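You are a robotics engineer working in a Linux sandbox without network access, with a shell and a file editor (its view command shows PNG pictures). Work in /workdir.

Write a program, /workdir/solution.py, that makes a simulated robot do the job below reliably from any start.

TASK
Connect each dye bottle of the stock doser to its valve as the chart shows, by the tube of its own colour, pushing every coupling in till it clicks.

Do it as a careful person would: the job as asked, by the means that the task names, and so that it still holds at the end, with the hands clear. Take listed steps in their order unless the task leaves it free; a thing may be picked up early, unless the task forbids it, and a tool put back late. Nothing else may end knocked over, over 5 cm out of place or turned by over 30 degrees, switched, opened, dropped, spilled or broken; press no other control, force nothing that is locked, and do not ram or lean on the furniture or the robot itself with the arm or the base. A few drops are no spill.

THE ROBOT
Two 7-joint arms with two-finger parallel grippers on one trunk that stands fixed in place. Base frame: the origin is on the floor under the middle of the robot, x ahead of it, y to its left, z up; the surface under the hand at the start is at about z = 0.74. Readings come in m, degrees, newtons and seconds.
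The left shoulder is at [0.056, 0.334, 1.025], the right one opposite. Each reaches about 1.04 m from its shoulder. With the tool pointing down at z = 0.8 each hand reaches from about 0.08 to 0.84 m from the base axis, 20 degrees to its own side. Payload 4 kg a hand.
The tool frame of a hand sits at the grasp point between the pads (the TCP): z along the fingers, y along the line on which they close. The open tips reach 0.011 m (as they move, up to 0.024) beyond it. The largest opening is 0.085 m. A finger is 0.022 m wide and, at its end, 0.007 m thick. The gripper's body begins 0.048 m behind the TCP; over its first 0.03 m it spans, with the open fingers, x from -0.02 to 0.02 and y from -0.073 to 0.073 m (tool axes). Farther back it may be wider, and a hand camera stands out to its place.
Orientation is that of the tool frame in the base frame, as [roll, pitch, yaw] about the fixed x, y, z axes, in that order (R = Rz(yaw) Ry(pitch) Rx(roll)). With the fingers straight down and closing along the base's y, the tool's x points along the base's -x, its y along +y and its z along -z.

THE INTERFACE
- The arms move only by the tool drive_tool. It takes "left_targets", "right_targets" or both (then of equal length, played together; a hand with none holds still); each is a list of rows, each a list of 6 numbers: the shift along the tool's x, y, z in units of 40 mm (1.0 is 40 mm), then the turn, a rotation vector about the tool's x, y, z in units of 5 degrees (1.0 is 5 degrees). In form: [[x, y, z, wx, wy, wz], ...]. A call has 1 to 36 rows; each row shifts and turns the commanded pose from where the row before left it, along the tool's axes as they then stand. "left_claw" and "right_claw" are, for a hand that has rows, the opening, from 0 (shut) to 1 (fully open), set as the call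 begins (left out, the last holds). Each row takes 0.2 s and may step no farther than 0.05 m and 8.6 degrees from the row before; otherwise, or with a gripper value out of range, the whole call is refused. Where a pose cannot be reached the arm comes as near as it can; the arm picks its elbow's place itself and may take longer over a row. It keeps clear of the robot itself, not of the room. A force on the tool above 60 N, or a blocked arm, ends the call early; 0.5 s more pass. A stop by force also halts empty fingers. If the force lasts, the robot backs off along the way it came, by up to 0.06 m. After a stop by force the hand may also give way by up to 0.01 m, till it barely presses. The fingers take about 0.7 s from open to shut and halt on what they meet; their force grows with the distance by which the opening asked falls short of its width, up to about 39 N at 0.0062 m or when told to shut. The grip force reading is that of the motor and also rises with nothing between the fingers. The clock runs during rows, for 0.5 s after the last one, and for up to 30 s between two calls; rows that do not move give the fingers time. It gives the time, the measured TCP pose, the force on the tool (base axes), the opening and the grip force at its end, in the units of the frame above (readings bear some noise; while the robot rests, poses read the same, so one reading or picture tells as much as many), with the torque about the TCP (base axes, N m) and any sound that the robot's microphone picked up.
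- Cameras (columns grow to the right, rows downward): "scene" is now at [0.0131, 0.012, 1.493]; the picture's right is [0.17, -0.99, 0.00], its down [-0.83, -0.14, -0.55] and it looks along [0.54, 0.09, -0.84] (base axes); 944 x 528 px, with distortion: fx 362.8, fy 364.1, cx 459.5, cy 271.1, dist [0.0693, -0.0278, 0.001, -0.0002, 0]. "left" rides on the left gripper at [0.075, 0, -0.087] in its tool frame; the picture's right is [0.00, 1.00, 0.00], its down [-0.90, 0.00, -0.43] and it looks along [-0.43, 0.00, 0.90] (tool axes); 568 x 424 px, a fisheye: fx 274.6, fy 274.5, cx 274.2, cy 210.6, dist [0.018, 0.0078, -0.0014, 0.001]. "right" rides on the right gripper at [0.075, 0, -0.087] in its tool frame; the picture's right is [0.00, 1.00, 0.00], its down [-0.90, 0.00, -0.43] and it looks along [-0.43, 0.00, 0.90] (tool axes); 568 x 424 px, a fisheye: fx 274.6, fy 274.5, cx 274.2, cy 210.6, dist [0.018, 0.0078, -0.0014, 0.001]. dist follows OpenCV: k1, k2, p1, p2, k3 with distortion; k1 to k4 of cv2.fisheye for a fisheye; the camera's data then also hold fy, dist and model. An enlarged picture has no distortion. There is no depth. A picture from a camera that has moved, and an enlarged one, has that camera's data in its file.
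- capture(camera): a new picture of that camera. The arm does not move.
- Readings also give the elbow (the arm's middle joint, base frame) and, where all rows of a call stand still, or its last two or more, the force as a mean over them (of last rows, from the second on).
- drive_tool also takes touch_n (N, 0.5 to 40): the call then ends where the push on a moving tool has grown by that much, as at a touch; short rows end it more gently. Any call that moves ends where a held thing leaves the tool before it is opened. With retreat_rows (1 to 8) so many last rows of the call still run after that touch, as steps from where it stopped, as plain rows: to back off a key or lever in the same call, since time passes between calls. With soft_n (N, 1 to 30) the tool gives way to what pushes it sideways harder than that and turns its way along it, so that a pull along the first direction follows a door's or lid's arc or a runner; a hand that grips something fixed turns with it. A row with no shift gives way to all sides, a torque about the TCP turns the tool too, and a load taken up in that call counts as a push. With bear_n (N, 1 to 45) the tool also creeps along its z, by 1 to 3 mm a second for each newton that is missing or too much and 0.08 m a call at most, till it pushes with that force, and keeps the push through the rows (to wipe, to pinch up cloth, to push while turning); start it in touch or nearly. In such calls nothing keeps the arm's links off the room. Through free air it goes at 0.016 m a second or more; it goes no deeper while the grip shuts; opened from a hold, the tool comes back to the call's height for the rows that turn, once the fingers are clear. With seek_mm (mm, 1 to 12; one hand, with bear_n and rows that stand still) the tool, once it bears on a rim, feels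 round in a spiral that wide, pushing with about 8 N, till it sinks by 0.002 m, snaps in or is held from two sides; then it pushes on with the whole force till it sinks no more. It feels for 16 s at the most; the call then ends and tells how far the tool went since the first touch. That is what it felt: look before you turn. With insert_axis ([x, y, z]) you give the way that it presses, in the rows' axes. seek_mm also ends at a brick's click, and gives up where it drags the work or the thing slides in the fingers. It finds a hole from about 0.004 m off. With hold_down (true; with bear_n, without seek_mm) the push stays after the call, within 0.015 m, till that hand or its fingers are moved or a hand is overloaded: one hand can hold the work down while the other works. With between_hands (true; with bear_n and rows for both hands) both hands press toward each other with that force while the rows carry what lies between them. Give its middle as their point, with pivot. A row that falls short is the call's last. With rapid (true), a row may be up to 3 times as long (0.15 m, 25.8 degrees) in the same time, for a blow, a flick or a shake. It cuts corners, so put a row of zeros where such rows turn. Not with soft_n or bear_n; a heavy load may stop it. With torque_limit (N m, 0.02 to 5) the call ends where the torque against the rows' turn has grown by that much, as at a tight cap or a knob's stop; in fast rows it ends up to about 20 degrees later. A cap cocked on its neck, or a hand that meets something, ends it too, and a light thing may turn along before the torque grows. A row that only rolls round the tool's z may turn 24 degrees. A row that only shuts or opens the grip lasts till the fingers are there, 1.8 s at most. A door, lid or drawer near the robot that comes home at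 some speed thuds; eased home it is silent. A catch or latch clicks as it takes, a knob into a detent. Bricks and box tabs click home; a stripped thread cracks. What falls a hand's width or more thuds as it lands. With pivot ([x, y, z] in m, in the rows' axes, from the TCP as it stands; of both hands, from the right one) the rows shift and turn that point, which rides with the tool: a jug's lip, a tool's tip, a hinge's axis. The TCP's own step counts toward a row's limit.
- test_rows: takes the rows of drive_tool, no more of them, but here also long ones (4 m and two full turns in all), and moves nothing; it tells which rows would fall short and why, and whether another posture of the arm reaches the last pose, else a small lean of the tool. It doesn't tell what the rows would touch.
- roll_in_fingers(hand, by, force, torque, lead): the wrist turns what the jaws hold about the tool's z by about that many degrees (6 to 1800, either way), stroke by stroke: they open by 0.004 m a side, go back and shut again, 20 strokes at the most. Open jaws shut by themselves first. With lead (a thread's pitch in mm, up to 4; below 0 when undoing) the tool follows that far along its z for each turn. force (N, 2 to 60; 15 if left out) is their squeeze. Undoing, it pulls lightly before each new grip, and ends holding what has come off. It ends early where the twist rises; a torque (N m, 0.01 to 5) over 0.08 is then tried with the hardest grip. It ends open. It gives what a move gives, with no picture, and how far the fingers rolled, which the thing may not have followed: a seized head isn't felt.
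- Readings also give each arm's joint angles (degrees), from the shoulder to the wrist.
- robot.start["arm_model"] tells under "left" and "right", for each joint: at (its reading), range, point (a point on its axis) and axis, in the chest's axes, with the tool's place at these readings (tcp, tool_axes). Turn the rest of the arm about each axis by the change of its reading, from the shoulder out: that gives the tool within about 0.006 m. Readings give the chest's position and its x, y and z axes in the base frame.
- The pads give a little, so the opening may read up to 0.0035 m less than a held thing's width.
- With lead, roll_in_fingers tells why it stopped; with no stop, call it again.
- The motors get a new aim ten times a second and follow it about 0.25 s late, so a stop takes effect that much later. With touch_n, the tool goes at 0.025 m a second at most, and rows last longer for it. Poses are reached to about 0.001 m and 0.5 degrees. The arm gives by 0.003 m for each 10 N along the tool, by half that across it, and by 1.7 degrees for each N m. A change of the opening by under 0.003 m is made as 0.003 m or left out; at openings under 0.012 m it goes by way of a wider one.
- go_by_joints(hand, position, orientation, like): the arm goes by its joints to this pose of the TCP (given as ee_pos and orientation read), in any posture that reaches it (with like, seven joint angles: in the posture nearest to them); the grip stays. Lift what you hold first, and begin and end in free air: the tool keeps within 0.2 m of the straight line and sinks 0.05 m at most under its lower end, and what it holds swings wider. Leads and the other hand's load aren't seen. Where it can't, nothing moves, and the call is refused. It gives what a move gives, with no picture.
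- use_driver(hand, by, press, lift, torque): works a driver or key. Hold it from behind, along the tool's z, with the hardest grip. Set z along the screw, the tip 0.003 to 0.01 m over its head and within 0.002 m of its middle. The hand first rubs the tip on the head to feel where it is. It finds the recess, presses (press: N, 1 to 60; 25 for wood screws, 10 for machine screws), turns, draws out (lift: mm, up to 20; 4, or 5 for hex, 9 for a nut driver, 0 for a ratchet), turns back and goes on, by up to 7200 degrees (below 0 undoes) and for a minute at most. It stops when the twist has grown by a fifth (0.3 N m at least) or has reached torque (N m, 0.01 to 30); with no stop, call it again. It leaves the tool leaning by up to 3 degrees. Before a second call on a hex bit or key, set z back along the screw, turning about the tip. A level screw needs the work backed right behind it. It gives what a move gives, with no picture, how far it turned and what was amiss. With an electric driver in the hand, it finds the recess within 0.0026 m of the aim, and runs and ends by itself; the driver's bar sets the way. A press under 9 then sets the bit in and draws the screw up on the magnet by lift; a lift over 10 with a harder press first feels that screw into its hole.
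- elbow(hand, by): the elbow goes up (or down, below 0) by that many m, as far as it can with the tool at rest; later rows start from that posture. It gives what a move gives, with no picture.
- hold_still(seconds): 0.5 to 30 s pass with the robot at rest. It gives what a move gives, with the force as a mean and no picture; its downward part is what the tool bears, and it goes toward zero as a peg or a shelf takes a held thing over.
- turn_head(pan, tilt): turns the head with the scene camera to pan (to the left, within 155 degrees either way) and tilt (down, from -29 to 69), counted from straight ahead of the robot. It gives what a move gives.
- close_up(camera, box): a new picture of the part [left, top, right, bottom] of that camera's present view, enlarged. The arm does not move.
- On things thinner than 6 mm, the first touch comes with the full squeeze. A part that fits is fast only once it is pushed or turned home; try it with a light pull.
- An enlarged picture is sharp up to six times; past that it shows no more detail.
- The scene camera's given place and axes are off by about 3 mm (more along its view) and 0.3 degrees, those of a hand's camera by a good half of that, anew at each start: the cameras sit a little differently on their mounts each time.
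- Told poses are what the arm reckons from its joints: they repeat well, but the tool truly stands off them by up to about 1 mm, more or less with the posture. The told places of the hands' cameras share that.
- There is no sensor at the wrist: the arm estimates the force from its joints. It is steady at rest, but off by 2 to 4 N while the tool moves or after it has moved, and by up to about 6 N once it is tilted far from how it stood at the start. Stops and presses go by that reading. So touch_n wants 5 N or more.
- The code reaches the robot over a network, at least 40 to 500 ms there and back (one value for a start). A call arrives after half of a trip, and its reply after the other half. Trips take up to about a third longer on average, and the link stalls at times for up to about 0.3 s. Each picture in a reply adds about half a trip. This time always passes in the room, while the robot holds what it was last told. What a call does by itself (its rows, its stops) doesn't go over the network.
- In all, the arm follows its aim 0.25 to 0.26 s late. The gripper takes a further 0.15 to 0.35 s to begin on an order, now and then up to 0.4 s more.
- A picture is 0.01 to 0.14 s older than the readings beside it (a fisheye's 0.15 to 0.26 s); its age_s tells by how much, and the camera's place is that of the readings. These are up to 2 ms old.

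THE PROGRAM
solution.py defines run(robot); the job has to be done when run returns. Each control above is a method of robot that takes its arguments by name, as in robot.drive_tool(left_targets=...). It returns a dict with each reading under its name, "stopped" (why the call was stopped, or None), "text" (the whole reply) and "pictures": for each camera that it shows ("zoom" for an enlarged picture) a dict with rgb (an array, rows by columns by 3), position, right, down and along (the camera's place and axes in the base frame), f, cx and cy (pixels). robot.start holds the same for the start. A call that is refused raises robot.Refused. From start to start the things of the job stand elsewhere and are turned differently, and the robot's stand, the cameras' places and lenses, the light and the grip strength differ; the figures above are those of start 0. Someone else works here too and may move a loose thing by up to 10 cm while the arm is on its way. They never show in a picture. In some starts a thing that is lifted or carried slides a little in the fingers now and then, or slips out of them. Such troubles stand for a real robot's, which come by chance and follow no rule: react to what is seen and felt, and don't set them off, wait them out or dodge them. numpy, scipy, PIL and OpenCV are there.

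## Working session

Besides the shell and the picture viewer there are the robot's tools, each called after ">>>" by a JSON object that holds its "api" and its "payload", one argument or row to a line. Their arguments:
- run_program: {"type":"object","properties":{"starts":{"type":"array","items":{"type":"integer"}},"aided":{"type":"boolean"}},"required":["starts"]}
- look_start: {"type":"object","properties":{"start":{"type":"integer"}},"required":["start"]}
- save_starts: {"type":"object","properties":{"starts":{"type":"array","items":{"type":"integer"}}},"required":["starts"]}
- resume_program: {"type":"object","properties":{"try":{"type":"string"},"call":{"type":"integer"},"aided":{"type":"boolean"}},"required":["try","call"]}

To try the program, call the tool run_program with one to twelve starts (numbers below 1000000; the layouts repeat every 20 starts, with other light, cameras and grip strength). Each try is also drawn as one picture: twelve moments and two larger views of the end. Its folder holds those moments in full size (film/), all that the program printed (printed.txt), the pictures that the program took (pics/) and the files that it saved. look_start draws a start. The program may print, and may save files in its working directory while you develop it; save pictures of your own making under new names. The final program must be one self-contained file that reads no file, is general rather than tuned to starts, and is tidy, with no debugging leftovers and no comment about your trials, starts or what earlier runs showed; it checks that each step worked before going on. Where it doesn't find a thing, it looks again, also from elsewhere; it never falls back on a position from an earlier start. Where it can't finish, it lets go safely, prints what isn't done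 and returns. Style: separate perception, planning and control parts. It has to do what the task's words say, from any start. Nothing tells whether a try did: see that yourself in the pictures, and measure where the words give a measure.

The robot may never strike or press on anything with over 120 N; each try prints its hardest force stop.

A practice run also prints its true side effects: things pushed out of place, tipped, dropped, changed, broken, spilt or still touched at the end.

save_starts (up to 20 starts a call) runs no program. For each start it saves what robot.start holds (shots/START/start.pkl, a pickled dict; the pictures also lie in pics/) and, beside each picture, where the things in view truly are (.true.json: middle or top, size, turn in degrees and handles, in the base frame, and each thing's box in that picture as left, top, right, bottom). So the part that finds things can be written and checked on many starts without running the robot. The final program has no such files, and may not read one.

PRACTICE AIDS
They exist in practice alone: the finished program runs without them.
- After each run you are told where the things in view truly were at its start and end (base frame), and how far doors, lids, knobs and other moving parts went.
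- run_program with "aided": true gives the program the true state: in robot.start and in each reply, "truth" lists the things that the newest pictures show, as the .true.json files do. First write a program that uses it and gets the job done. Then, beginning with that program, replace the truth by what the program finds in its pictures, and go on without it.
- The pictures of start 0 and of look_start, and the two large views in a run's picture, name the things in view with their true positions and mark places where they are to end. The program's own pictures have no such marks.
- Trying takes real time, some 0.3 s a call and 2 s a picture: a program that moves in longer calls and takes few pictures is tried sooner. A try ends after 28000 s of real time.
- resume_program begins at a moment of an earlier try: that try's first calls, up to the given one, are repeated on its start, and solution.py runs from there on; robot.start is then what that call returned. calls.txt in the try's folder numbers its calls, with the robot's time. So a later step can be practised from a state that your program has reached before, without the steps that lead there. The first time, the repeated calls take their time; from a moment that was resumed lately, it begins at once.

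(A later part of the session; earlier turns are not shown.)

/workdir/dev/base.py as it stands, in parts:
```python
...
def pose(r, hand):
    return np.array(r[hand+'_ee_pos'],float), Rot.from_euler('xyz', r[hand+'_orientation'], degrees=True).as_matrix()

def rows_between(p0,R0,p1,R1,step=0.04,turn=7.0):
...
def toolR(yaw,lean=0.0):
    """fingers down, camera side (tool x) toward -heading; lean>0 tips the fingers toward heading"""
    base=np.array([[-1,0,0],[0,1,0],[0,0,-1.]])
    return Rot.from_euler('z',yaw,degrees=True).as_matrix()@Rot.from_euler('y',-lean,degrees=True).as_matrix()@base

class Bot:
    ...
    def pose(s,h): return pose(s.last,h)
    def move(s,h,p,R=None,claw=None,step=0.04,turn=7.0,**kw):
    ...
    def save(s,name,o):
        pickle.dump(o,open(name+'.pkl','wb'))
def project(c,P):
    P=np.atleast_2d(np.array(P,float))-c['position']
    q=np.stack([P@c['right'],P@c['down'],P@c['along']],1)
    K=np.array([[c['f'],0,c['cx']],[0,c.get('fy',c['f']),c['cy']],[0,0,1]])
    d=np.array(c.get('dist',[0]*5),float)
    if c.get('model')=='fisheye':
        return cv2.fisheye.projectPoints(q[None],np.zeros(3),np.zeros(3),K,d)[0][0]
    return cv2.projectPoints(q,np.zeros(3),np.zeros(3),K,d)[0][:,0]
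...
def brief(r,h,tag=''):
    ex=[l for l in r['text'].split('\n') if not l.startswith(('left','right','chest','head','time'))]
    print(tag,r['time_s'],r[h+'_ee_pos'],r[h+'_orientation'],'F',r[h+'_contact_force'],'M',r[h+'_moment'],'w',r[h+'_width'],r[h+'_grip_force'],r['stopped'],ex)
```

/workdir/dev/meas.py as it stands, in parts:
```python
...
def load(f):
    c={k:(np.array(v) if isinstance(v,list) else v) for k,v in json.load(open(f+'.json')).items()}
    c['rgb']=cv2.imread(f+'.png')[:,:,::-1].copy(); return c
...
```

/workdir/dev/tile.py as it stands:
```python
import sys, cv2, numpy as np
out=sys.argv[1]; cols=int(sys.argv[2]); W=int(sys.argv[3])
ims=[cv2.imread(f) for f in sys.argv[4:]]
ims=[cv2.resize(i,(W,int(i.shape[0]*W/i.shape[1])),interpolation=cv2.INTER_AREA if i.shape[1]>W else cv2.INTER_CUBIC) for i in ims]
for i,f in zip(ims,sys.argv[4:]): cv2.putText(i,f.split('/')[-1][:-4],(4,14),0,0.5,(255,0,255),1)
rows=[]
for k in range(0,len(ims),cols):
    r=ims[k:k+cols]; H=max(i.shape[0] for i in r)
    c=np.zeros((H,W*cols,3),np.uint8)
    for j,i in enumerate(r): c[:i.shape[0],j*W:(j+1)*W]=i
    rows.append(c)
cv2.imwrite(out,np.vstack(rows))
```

View /workdir/view/t.png

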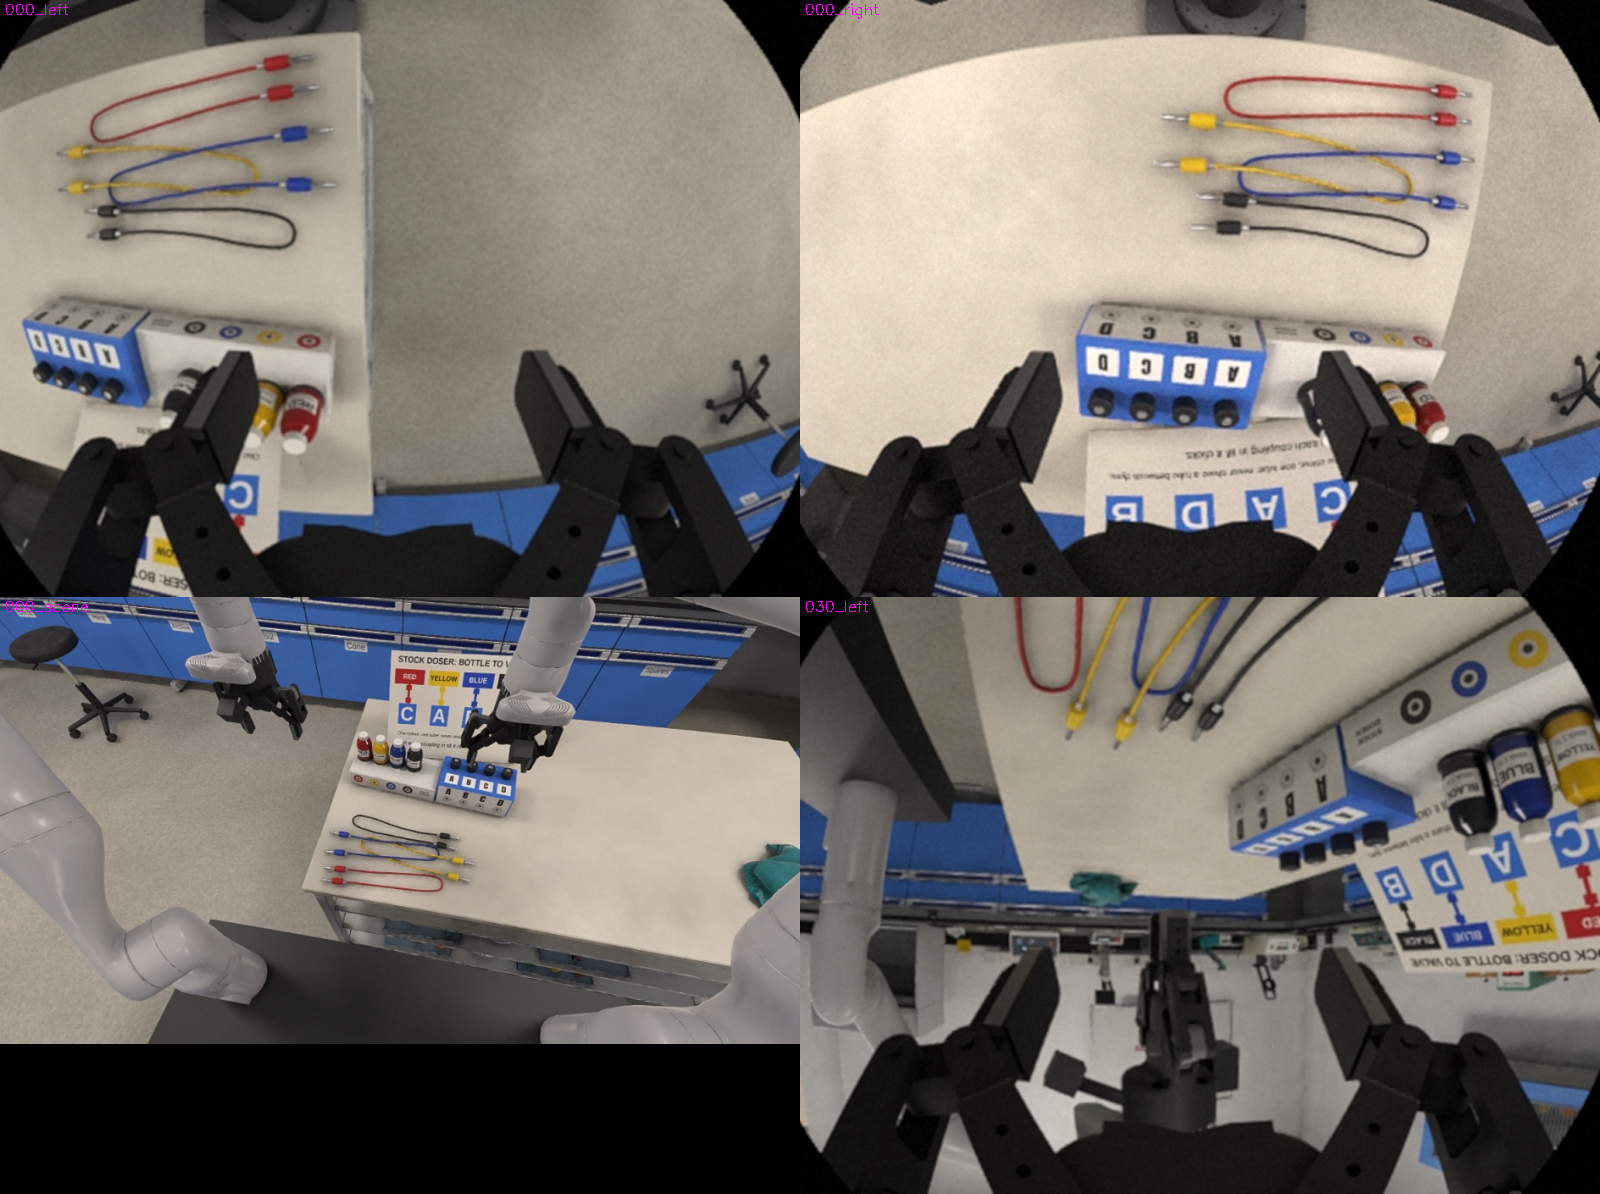

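```bash
cd /workdir; cat dev/base.py > solution.py; cat >> solution.py <<'E'

def longrows(poses):
    rows=[]
    for (p0,R0),(p1,R1) in zip(poses,poses[1:]): rows+=rows_between(p0,R0,p1,R1,1.0,60)
    return rows
def run(robot):
    b=Bot(robot); Z=np.array([0,0,1.])
    b.last=robot.hold_still(seconds=0.5)
    robot.close_up(camera='left',box=[160,200,360,400])
    b.move('right',[0.45,-0.08,0.95],toolR(-70,0))
    r=robot.hold_still(seconds=0.5); brief(r,'right')
    robot.close_up(camera='left',box=[190,200,360,370])
    b.move('left',[0.35,0.45,1.1],toolR(0)); r=b.move('right',[0.35,-0.45,1.1],toolR(0))
    q=np.array(r['right_joint angles']); print(q)
    like=q.copy(); like[4]-=180; like[5]*=-1; like[6]-=180
    try:
        r=robot.go_by_joints(hand='right',position=r['right_ee_pos'],orientation=r['right_orientation'],like=[float(x) for x in like]); print(r['text']); b.last=r
    except robot.Refused as e: print('refused',e)
    for h,sg in (('right',1),):
      for x,y in [(0.25,0.25),(0.45,0.22),(0.6,0.12)]:
        for hd in (-90,90,130):
            P=np.array([x,y*sg,0.767]); R=toolR(hd*sg,14)
            rows=longrows([b.pose(h),(P+Z*0.08,R),(P,R),(P+Z*0.06,R),(np.array([0.6,-0.2*sg,0.79]),toolR(0,14))])
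            r=robot.test_rows(**{h+'_targets':rows})
            print(h,x,y,hd,len(rows),r['text'])
E
```

```text
(no output)
```

>>> {"api": "resume_program", "payload": {
  "try": "007_start0",
  "call": 26,
  "aided": true
}}

```text
start 0: the program ran to its end; ended at 34 s after 17 calls; force stops 0; side effects: none; picture: runs/008_start0/film.png
truly, at the start (base frame, m): red dosing tube middle [0.332, 0.046, 0.743]; red coupling middle [0.301, 0.202, 0.748], turned 80.0 degrees; red coupling middle [0.335, 0.205, 0.748], turned 77.0 degrees; yellow dosing tube middle [0.409, 0.043, 0.744]; yellow coupling middle [0.414, -0.119, 0.748], turned 45.0 degrees; yellow coupling middle [0.365, -0.109, 0.748], turned -22.0 degrees; blue dosing tube middle [0.418, 0.063, 0.746]; blue coupling middle [0.382, 0.219, 0.748], turned -25.0 degrees; blue coupling middle [0.44, 0.222, 0.748], turned -29.0 degrees; black dosing tube middle [0.483, 0.082, 0.743]; black coupling middle [0.485, -0.078, 0.748], turned -17.0 degrees; black coupling middle [0.451, -0.072, 0.748], turned -136.0 degrees; stock doser middle [0.666, -0.004, 0.812], turned -96.0 degrees
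truly, at the end (base frame, m): red dosing tube middle [0.332, 0.046, 0.743]; red coupling middle [0.301, 0.202, 0.748], turned 80.0 degrees; red coupling middle [0.335, 0.205, 0.748], turned 77.0 degrees; yellow dosing tube middle [0.409, 0.043, 0.744]; yellow coupling middle [0.414, -0.119, 0.748], turned 45.0 degrees; yellow coupling middle [0.365, -0.109, 0.748], turned -22.0 degrees; blue dosing tube middle [0.418, 0.063, 0.746]; blue coupling middle [0.382, 0.219, 0.748], turned -25.0 degrees; blue coupling middle [0.44, 0.222, 0.748], turned -29.0 degrees; black dosing tube middle [0.483, 0.082, 0.743]; black coupling middle [0.485, -0.078, 0.748], turned -17.0 degrees; black coupling middle [0.451, -0.072, 0.748], turned -136.0 degrees
 24.6 [0.4503, -0.0801, 0.9505] [-179.8, 0.1, 109.9] F [0.3, 3.8, -0.5] M [-0.61, -0.15, 0.0] w 0.0261 0.0 None []
[ -88.1   32.8 -106.2   95.1   31.5   94.3  161.4]
refused it found no way there; nothing moved
right 0.25 0.25 -90 6 every row is in reach
right 0.25 0.25 90 6 every row is in reach
right 0.25 0.25 130 8 right hand would fall short: row 3, 4, 5, 6 (row 3: joint 7 at its end (1 is at the shoulder); short by 0.088 m and 16.0 degrees; another posture of the arm reaches the last pose)
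right 0.45 0.22 -90 6 right hand would fall short: row 2, 4 (row 2: joint 4 at its end (1 is at the shoulder); short by 0.011 m and 1.0 degrees; another posture of the arm reaches the last pose)
right 0.45 0.22 90 6 right hand would fall short: row 2, 3, 4 (row 2: joint 7 at its end (1 is at the shoulder); short by 0.027 m and 3.0 degrees; another posture of the arm reaches the last pose)
right 0.45 0.22 130 8 right hand would fall short: row 3, 4, 5, 6 (row 3: joint 6, 7 at its end (1 is at the shoulder); short by 0.197 m and 36.0 degrees; another posture of the arm reaches the last pose)
right 0.6 0.12 -90 6 right hand would fall short: row 2, 3, 4 (row 2: joint 4 at its end (1 is at the shoulder); short by 0.029 m and 4.0 degrees; another posture of the arm reaches the last pose)
right 0.6 0.12 90 6 right hand would fall short: row 2, 3, 4, 5 (row 2: joint 7 at its end (1 is at the shoulder); short by 0.127 m and 17.0 degrees; another posture of the arm reaches the last pose)
right 0.6 0.12 130 8 right hand would fall short: row 2, 3, 4, 5, 6, 7 (row 2: joint 6, 7 at its end (1 is at the shoulder); short by 0.041 m and 8.0 degrees; another posture of the arm reaches the last pose)
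```

```bash
cd /workdir; d=$(ls -d runs/* | tail -1); echo $d; head -5 $d/printed.txt; python3 dev/tile.py view/t.png 2 800 $(ls $d/pics/*zoom.png); cat $d/pics/*zoom.json
```

```text
runs/008_start0
 24.6 [0.4503, -0.0801, 0.9505] [-179.8, 0.1, 109.9] F [0.3, 3.8, -0.5] M [-0.61, -0.15, 0.0] w 0.0261 0.0 None []
[ -88.1   32.8 -106.2   95.1   31.5   94.3  161.4]
refused it found no way there; nothing moved
right 0.25 0.25 -90 6 every row is in reach
right 0.25 0.25 90 6 every row is in reach
{"position": [0.3603, 0.209, 0.9569], "right": [0.9411, 0.3383, 0.0027], "down": [0.0534, -0.1564, 0.9863], "along": [0.3341, -0.928, -0.1652], "f": 622.2, "cx": 328.1, "cy": 25.1, "age_s": 0.224}{"position": [0.3604, 0.209, 0.9569], "right": [0.941, 0.3383, 0.0026], "down": [0.0534, -0.1563, 0.9863], "along": [0.3341, -0.928, -0.1652], "f": 790.3, "cx": 281.1, "cy": 33.0, "age_s": 0.23}
```

View /workdir/view/t.png

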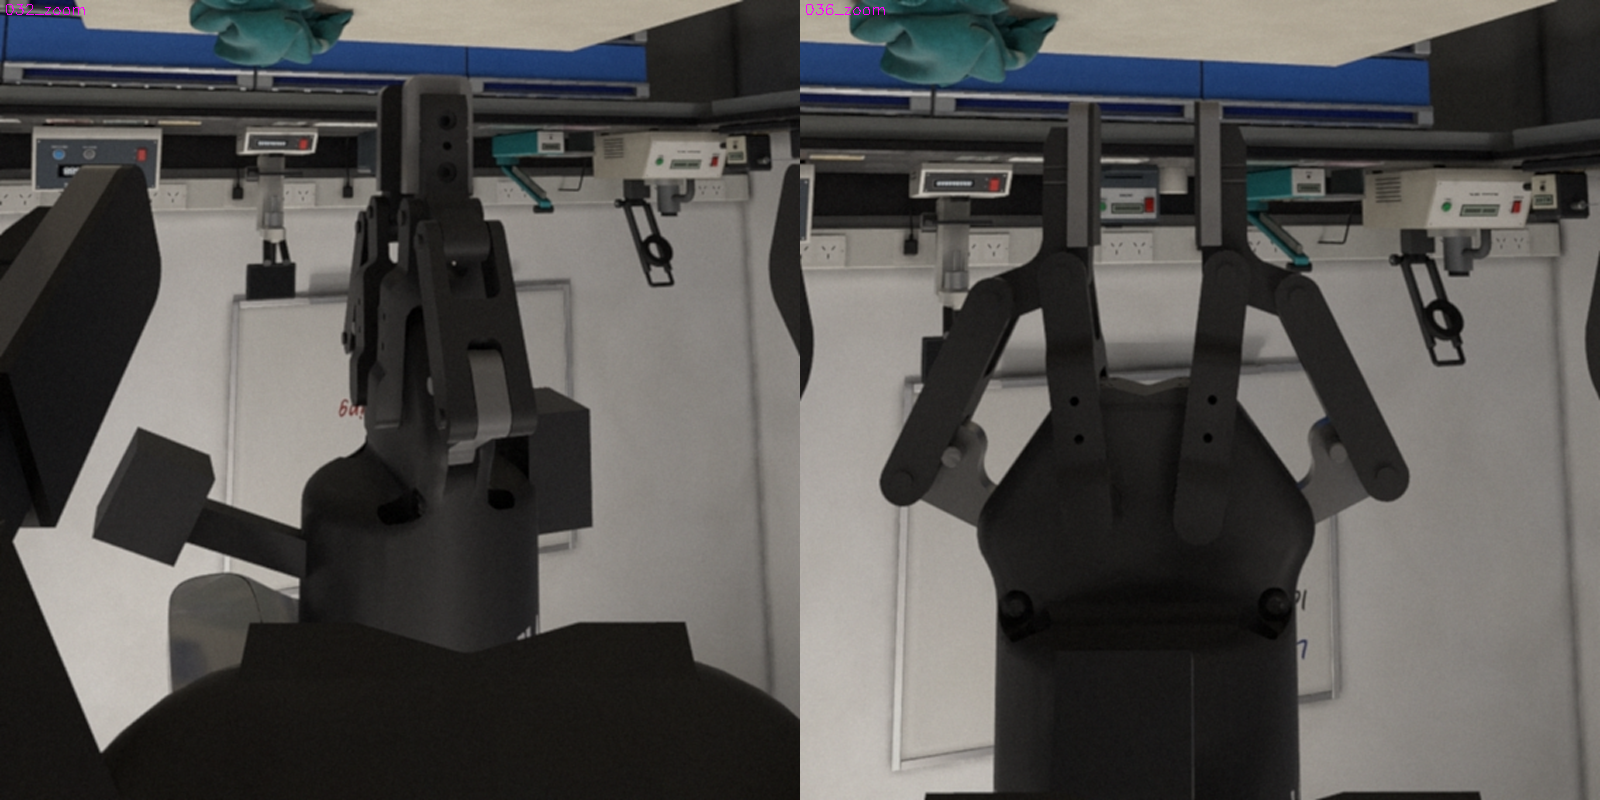

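```bash
cd /workdir; python3 - <<'E'
import pickle
for s in range(20):
    d=pickle.load(open(f'shots/{s}/start.pkl','rb'))['pictures']
    print(s,[(k,v['rgb'].shape[:2],v['f'],v['cx'],v['cy'],v['model']) for k,v in d.items()], d['scene']['position'])
E
cat dev/base.py > solution.py; cat >> solution.py <<'E'

def boxof(c,P):
    uv=project(c,P); H,W=c['rgb'].shape[:2]
    return [int(max(0,uv[:,0].min())),int(max(0,uv[:,1].min())),int(min(W,uv[:,0].max())),int(min(H,uv[:,1].max()))]
def run(robot):
    b=Bot(robot); Z=np.array([0,0,1.]); out={}
    a={}
    rl=rows_between(*b.pose('left'),np.array([0.36,0.44,0.95]),toolR(20,0)); rr=rows_between(*b.pose('right'),np.array([0.36,-0.48,0.95]),toolR(-20,0))
    n=max(len(rl),len(rr)); rl+=[[0]*6]*(n-len(rl)); rr+=[[0]*6]*(n-len(rr))
    b.last=robot.drive_tool(left_targets=rl,right_targets=rr)
    b.last=robot.turn_head(pan=-4,tilt=54)
    r=robot.capture(camera='scene'); c=out['scene']=r['pictures']['scene']; out['truth']=r['truth']; out['last']={k:v for k,v in b.last.items() if k!='pictures'}
    r=robot.close_up(camera='scene',box=boxof(c,[[0.17,0.35,0.74],[0.17,-0.45,0.74],[0.85,0.35,0.74],[0.85,-0.45,0.74],[0.95,0,1.02]])); out['wide']=r['pictures']['zoom']
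    D=[t for t in out['truth'] if t['name']=='stock doser'][0]; a=np.radians(D['yaw']+90); n=np.array([np.cos(a),np.sin(a),0]); l=np.array([-n[1],n[0],0]); F=np.r_[D['centre'][:2],0.74]-0.06*n
    r=robot.close_up(camera='scene',box=boxof(c,[F+l*s-n*d+Z*z for s in(-0.34,0.34) for d,z in((0,0.1),(0.42,0))])); out['table']=r['pictures']['zoom']
    for h in('left','right'): out[h]=robot.capture(camera=h)['pictures'][h]
    print(out['wide']['rgb'].shape,out['wide']['f'],out['table']['rgb'].shape,out['table']['f'])
    b.save('survey',out)
E
```

```text
0 [('scene', (528, 944), 362.8, 459.5, 271.1, 'radial'), ('right', (424, 568), 274.6, 274.2, 210.6, 'fisheye'), ('left', (424, 568), 274.6, 274.2, 210.6, 'fisheye')] [0.0131 0.012  1.493 ]
1 [('scene', (528, 944), 426.5, 459.5, 271.1, 'radial'), ('right', (424, 568), 274.6, 274.2, 210.6, 'fisheye'), ('left', (424, 568), 274.6, 274.2, 210.6, 'fisheye')] [0.0098 0.0054 1.4886]
2 [('scene', (528, 944), 371.2, 459.5, 271.1, 'radial'), ('right', (424, 568), 274.6, 274.2, 210.6, 'fisheye'), ('left', (424, 568), 274.6, 274.2, 210.6, 'fisheye')] [ 0.0098 -0.0016  1.4885]
3 [('scene', (528, 944), 367.3, 459.5, 271.1, 'radial'), ('right', (424, 568), 274.6, 274.2, 210.6, 'fisheye'), ('left', (424, 568), 274.6, 274.2, 210.6, 'fisheye')] [0.0151 0.0166 1.4965]
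4 [('scene', (528, 944), 422.6, 459.5, 271.1, 'radial'), ('right', (424, 568), 274.6, 274.2, 210.6, 'fisheye'), ('left', (424, 568), 274.6, 274.2, 210.6, 'fisheye')] [0.0057 0.0196 1.4875]
5 [('scene', (528, 944), 341.2, 459.5, 271.1, 'radial'), ('right', (424, 568), 274.6, 274.2, 210.6, 'fisheye'), ('left', (424, 568), 274.6, 274.2, 210.6, 'fisheye')] [0.0097 0.0093 1.489 ]
6 [('scene', (528, 944), 350.6, 459.5, 271.1, 'radial'), ('right', (424, 568), 274.6, 274.2, 210.6, 'fisheye'), ('left', (424, 568), 274.6, 274.2, 210.6, 'fisheye')] [ 0.0114 -0.0133  1.4916]
7 [('scene', (528, 944), 414.3, 459.5, 271.1, 'radial'), ('right', (424, 568), 274.6, 274.2, 210.6, 'fisheye'), ('left', (424, 568), 274.6, 274.2, 210.6, 'fisheye')] [0.0069 0.0047 1.486 ]
8 [('scene', (528, 944), 367.3, 459.5, 271.1, 'radial'), ('right', (424, 568), 274.6, 274.2, 210.6, 'fisheye'), ('left', (424, 568), 274.6, 274.2, 210.6, 'fisheye')] [0.0109 0.0068 1.49  ]
9 [('scene', (528, 944), 367.7, 459.5, 271.1, 'radial'), ('right', (424, 568), 274.6, 274.2, 210.6, 'fisheye'), ('left', (424, 568), 274.6, 274.2, 210.6, 'fisheye')] [0.01   0.0079 1.4893]
10 [('scene', (528, 944), 350.6, 459.5, 271.1, 'radial'), ('right', (424, 568), 274.6, 274.2, 210.6, 'fisheye'), ('left', (424, 568), 274.6, 274.2, 210.6, 'fisheye')] [ 0.0071 -0.0179  1.4883]
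11 [('scene', (528, 944), 344.7, 459.5, 271.1, 'radial'), ('right', (424, 568), 274.6, 274.2, 210.6, 'fisheye'), ('left', (424, 568), 274.6, 274.2, 210.6, 'fisheye')] [0.     0.0199 1.4827]
12 [('scene', (528, 944), 415.9, 459.5, 271.1, 'radial'), ('right', (424, 568), 274.6, 274.2, 210.6, 'fisheye'), ('left', (424, 568), 274.6, 274.2, 210.6, 'fisheye')] [0.0085 0.0209 1.4906]
13 [('scene', (528, 944), 341.3, 459.5, 271.1, 'radial'), ('right', (424, 568), 274.6, 274.2, 210.6, 'fisheye'), ('left', (424, 568), 274.6, 274.2, 210.6, 'fisheye')] [ 0.0136 -0.005   1.4927]
14 [('scene', (528, 944), 351.4, 459.5, 271.1, 'radial'), ('right', (424, 568), 274.6, 274.2, 210.6, 'fisheye'), ('left', (424, 568), 274.6, 274.2, 210.6, 'fisheye')] [0.0045 0.0082 1.484 ]
15 [('scene', (528, 944), 358.9, 459.5, 271.1, 'radial'), ('right', (424, 568), 274.6, 274.2, 210.6, 'fisheye'), ('left', (424, 568), 274.6, 274.2, 210.6, 'fisheye')] [1.6400e-02 1.1000e-03 1.4958e+00]
16 [('scene', (528, 944), 347.0, 459.5, 271.1, 'radial'), ('right', (424, 568), 274.6, 274.2, 210.6, 'fisheye'), ('left', (424, 568), 274.6, 274.2, 210.6, 'fisheye')] [-0.003  -0.0385  1.4882]
17 [('scene', (528, 944), 426.3, 459.5, 271.1, 'radial'), ('right', (424, 568), 274.6, 274.2, 210.6, 'fisheye'), ('left', (424, 568), 274.6, 274.2, 210.6, 'fisheye')] [ 0.0094 -0.0154  1.49  ]
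18 [('scene', (528, 944), 363.8, 459.5, 271.1, 'radial'), ('right', (424, 568), 274.6, 274.2, 210.6, 'fisheye'), ('left', (424, 568), 274.6, 274.2, 210.6, 'fisheye')] [ 0.0162 -0.0023  1.4956]
19 [('scene', (528, 944), 353.5, 459.5, 271.1, 'radial'), ('right', (424, 568), 274.6, 274.2, 210.6, 'fisheye'), ('left', (424, 568), 274.6, 274.2, 210.6, 'fisheye')] [0.0178 0.0054 1.4978]
```

>>> {"api": "run_program", "payload": {
  "starts": [1,2,3,8],
  "aided": true
}}

```text
start 1: the program crashed; ended at 5 s after 4 calls; force stops 0; side effects: none; picture: runs/009_start1/film.png
truly, at the start (base frame, m): red dosing tube middle [0.294, 0.117, 0.746]; red coupling middle [0.265, 0.274, 0.748], turned -128.0 degrees; red coupling middle [0.3, 0.276, 0.748], turned -134.0 degrees; yellow dosing tube middle [0.281, 0.122, 0.743]; yellow coupling middle [0.371, 0.009, 0.748], turned 13.0 degrees; yellow coupling middle [0.327, -0.043, 0.748], turned -141.0 degrees; blue dosing tube middle [0.528, 0.113, 0.743]; blue coupling middle [0.467, 0.26, 0.748], turned -175.0 degrees; blue coupling middle [0.5, 0.269, 0.748], turned -173.0 degrees; black dosing tube middle [0.411, 0.093, 0.743]; black coupling middle [0.413, -0.066, 0.748], turned -42.0 degrees; black coupling middle [0.38, -0.063, 0.748], turned 176.0 degrees; stock doser middle [0.62, 0.011, 0.812], turned -84.0 degrees
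truly, at the end (base frame, m): red dosing tube middle [0.294, 0.117, 0.746]; red coupling middle [0.265, 0.274, 0.748], turned -128.0 degrees; red coupling middle [0.3, 0.276, 0.748], turned -134.0 degrees; yellow dosing tube middle [0.281, 0.122, 0.743]; yellow coupling middle [0.371, 0.009, 0.748], turned 13.0 degrees; yellow coupling middle [0.327, -0.043, 0.748], turned -141.0 degrees; blue dosing tube middle [0.528, 0.113, 0.743]; blue coupling middle [0.467, 0.26, 0.748], turned -175.0 degrees; blue coupling middle [0.5, 0.269, 0.748], turned -173.0 degrees; black dosing tube middle [0.411, 0.093, 0.743]; black coupling middle [0.413, -0.066, 0.748], turned -42.0 degrees; black coupling middle [0.38, -0.063, 0.748], turned 176.0 degrees
Traceback (most recent call last):
  File "solution.py", line 70, in run
    D=[t for t in out['truth'] if t['name']=='stock doser'][0]; a=np.radians(D['yaw']+90); n=np.array([np.cos(a),np.sin(a),0]); l=np.array([-n[1],n[0],0]); F=np.r_[D['centre'][:2],0.74]-0.06*n
      ~~~~~~~~~~~~~~~~~~~~~~~~~~~~~~~~~~~~~~~~~~~~~~~~~~~~~^^^
IndexError: list index out of range

start 2: the program ran to its end; ended at 5 s after 7 calls; force stops 0; side effects: none; picture: runs/009_start2/film.png
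truly, at the start (base frame, m): red dosing tube middle [0.324, -0.084, 0.745]; red coupling middle [0.325, 0.072, 0.748], turned -72.0 degrees; red coupling middle [0.346, 0.073, 0.748], turned 146.0 degrees; yellow dosing tube middle [0.299, -0.106, 0.744]; yellow coupling middle [0.402, -0.227, 0.748], turned 42.0 degrees; yellow coupling middle [0.353, -0.258, 0.748], turned 44.0 degrees; blue dosing tube middle [0.421, -0.089, 0.744]; blue coupling middle [0.407, 0.073, 0.748], turned -84.0 degrees; blue coupling middle [0.445, 0.065, 0.748], turned 172.0 degrees; black dosing tube middle [0.42, -0.102, 0.746]; black coupling middle [0.497, -0.239, 0.748], turned -170.0 degrees; black coupling middle [0.453, -0.26, 0.748], turned -176.0 degrees; stock doser middle [0.643, -0.193, 0.812], turned -77.0 degrees
truly, at the end (base frame, m): red dosing tube middle [0.324, -0.084, 0.745]; red coupling middle [0.325, 0.072, 0.748], turned -72.0 degrees; red coupling middle [0.346, 0.073, 0.748], turned 146.0 degrees; yellow dosing tube middle [0.299, -0.106, 0.744]; yellow coupling middle [0.402, -0.227, 0.748], turned 42.0 degrees; yellow coupling middle [0.353, -0.258, 0.748], turned 44.0 degrees; blue dosing tube middle [0.421, -0.089, 0.744]; blue coupling middle [0.407, 0.073, 0.748], turned -84.0 degrees; blue coupling middle [0.445, 0.065, 0.748], turned 172.0 degrees; black dosing tube middle [0.42, -0.102, 0.746]; black coupling middle [0.497, -0.239, 0.748], turned -170.0 degrees; black coupling middle [0.453, -0.26, 0.748], turned -176.0 degrees; stock doser middle [0.643, -0.193, 0.812], turned -77.0 degrees
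(523, 944, 3) 518.1 (523, 944, 3) 694.2

start 3: the program crashed; ended at 4 s after 4 calls; force stops 0; side effects: none; picture: runs/009_start3/film.png
truly, at the start (base frame, m): red dosing tube middle [0.433, 0.063, 0.743]; red coupling middle [0.416, 0.221, 0.748], turned 67.0 degrees; red coupling middle [0.45, 0.221, 0.748], turned 60.0 degrees; yellow dosing tube middle [0.525, 0.064, 0.745]; yellow coupling middle [0.5, -0.09, 0.748], turned 163.0 degrees; yellow coupling middle [0.47, -0.088, 0.748], turned 130.0 degrees; blue dosing tube middle [0.513, 0.072, 0.745]; blue coupling middle [0.493, 0.226, 0.748], turned 2.0 degrees; blue coupling middle [0.512, 0.231, 0.748], turned -7.0 degrees; black dosing tube middle [0.562, 0.085, 0.744]; black coupling middle [0.585, -0.072, 0.748], turned -107.0 degrees; black coupling middle [0.554, -0.074, 0.748], turned 126.0 degrees; stock doser middle [0.753, -0.055, 0.812], turned -95.0 degrees
truly, at the end (base frame, m): red dosing tube middle [0.433, 0.063, 0.743]; red coupling middle [0.416, 0.221, 0.748], turned 67.0 degrees; red coupling middle [0.45, 0.221, 0.748], turned 60.0 degrees; yellow dosing tube middle [0.525, 0.064, 0.745]; yellow coupling middle [0.5, -0.09, 0.748], turned 163.0 degrees; yellow coupling middle [0.47, -0.088, 0.748], turned 130.0 degrees; blue dosing tube middle [0.513, 0.072, 0.745]; blue coupling middle [0.493, 0.226, 0.748], turned 2.0 degrees; blue coupling middle [0.512, 0.231, 0.748], turned -7.0 degrees; black dosing tube middle [0.562, 0.085, 0.744]; black coupling middle [0.585, -0.072, 0.748], turned -107.0 degrees; black coupling middle [0.554, -0.074, 0.748], turned 126.0 degrees
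Traceback (most recent call last):
  File "solution.py", line 70, in run
    D=[t for t in out['truth'] if t['name']=='stock doser'][0]; a=np.radians(D['yaw']+90); n=np.array([np.cos(a),np.sin(a),0]); l=np.array([-n[1],n[0],0]); F=np.r_[D['centre'][:2],0.74]-0.06*n
      ~~~~~~~~~~~~~~~~~~~~~~~~~~~~~~~~~~~~~~~~~~~~~~~~~~~~~^^^
IndexError: list index out of range

start 8: the program crashed; ended at 5 s after 4 calls; force stops 0; side effects: none; picture: runs/009_start8/film.png
truly, at the start (base frame, m): red dosing tube middle [0.334, 0.069, 0.745]; red coupling middle [0.324, 0.227, 0.748], turned 179.0 degrees; red coupling middle [0.351, 0.226, 0.748], turned 177.0 degrees; yellow dosing tube middle [0.288, 0.04, 0.742]; yellow coupling middle [0.378, -0.089, 0.748], turned 34.0 degrees; yellow coupling middle [0.345, -0.111, 0.748], turned 26.0 degrees; blue dosing tube middle [0.423, 0.063, 0.743]; blue coupling middle [0.406, 0.221, 0.748], turned 128.0 degrees; blue coupling middle [0.44, 0.221, 0.748], turned 64.0 degrees; black dosing tube middle [0.487, 0.05, 0.743]; black coupling middle [0.477, -0.109, 0.748], turned -61.0 degrees; black coupling middle [0.443, -0.103, 0.748], turned -132.0 degrees; stock doser middle [0.658, -0.056, 0.812], turned -75.0 degrees
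truly, at the end (base frame, m): red dosing tube middle [0.334, 0.069, 0.745]; red coupling middle [0.324, 0.227, 0.748], turned 179.0 degrees; red coupling middle [0.351, 0.226, 0.748], turned 177.0 degrees; yellow dosing tube middle [0.288, 0.04, 0.742]; yellow coupling middle [0.378, -0.089, 0.748], turned 34.0 degrees; yellow coupling middle [0.345, -0.111, 0.748], turned 26.0 degrees; blue dosing tube middle [0.423, 0.063, 0.743]; blue coupling middle [0.406, 0.221, 0.748], turned 128.0 degrees; blue coupling middle [0.44, 0.221, 0.748], turned 64.0 degrees; black dosing tube middle [0.487, 0.05, 0.743]; black coupling middle [0.477, -0.109, 0.748], turned -61.0 degrees; black coupling middle [0.443, -0.103, 0.748], turned -132.0 degrees
Traceback (most recent call last):
  File "solution.py", line 70, in run
    D=[t for t in out['truth'] if t['name']=='stock doser'][0]; a=np.radians(D['yaw']+90); n=np.array([np.cos(a),np.sin(a),0]); l=np.array([-n[1],n[0],0]); F=np.r_[D['centre'][:2],0.74]-0.06*n
      ~~~~~~~~~~~~~~~~~~~~~~~~~~~~~~~~~~~~~~~~~~~~~~~~~~~~~^^^
IndexError: list index out of range
```

```bash
cd /workdir; ls runs; d=$(ls -d runs/* | tail -1); ls $d $d/pics; python3 dev/tile.py view/t.png 2 900 $(ls $d/pics/*.png | tail -n 5 | head -3) $(ls $d/pics/*.png | tail -n 1)
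```

```text
002_start0
003_start0
004_start0
005_start0
006_start0
007_start0
008_start0
009_start1
009_start2
009_start3
009_start8
runs/009_start8:
calls.txt
film
film.png
pics
printed.txt
solution.py

runs/009_start8/pics:
000_left.json
000_left.png
000_right.json
000_right.png
000_scene.json
000_scene.png
003_scene.json
003_scene.png
004_zoom.json
004_zoom.png
```

View /workdir/view/t.png

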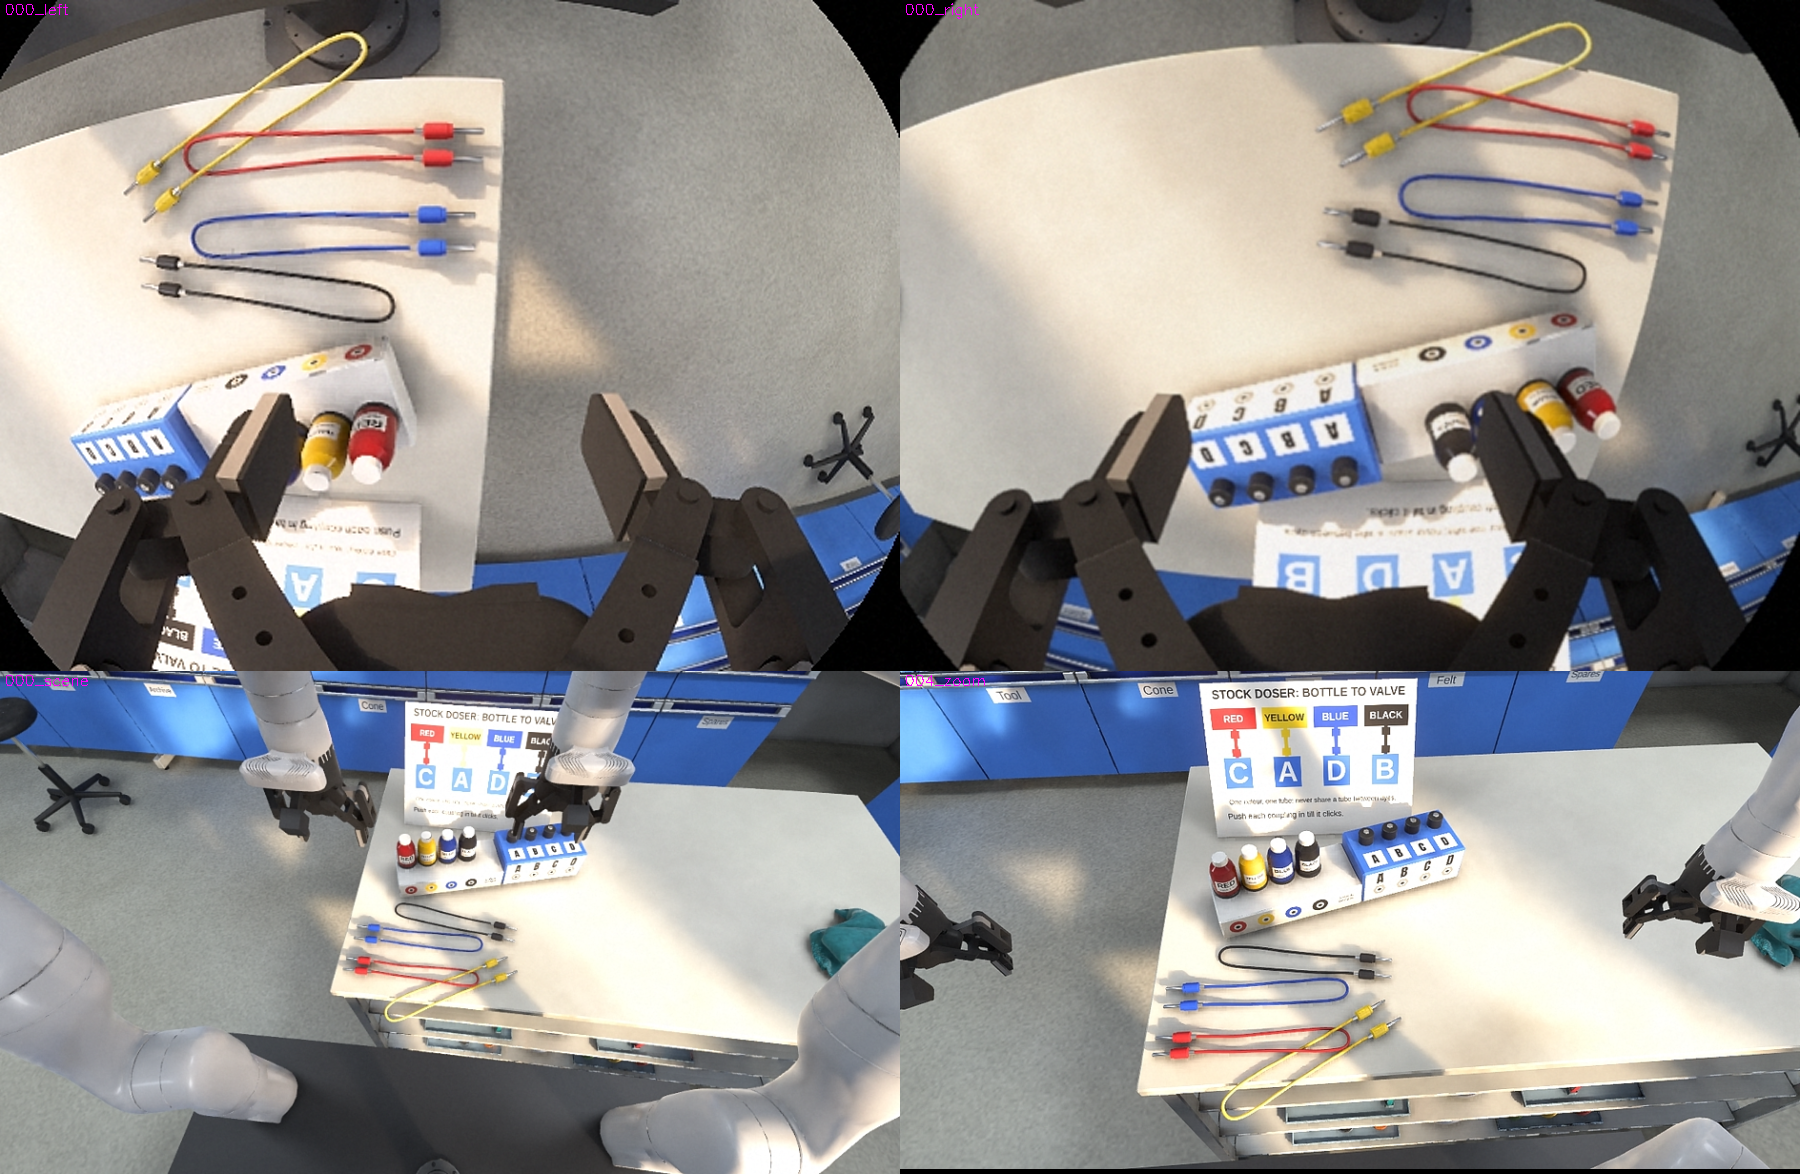

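```bash
cd /workdir; python3 - <<'E'
s=open('solution.py').read()
s=s.replace("D=[t for t in out['truth'] if t['name']=='stock doser'][0];","D=([t for t in out['truth']+robot.start['truth'] if t['name']=='stock doser']+[dict(centre=[0.68,-0.17],yaw=-90)])[0];")
s=s.replace("for s in(-0.34,0.34) for d,z in((0,0.1),(0.42,0))])); out['table']=r['pictures']['zoom']","""for s in(-0.3,0.3) for d,z in((0,0.06),(0.38,0))])); out['table']=r['pictures']['zoom']
    r=robot.close_up(camera='scene',box=boxof(c,[F+l*s-n*d+Z*z for s in(-0.27,0.27) for d,z in((0,0.0),(-0.26,0.26))])); out['chart']=r['pictures']['zoom']
    b.move('left',[0.36,0.1,0.93],toolR(0,0)); b.move('right',[0.45,-0.35,0.9],toolR(0,0)); robot.hold_still(seconds=0.5)""")
open('solution.py','w').write(s)
E
```

```text
(no output)
```

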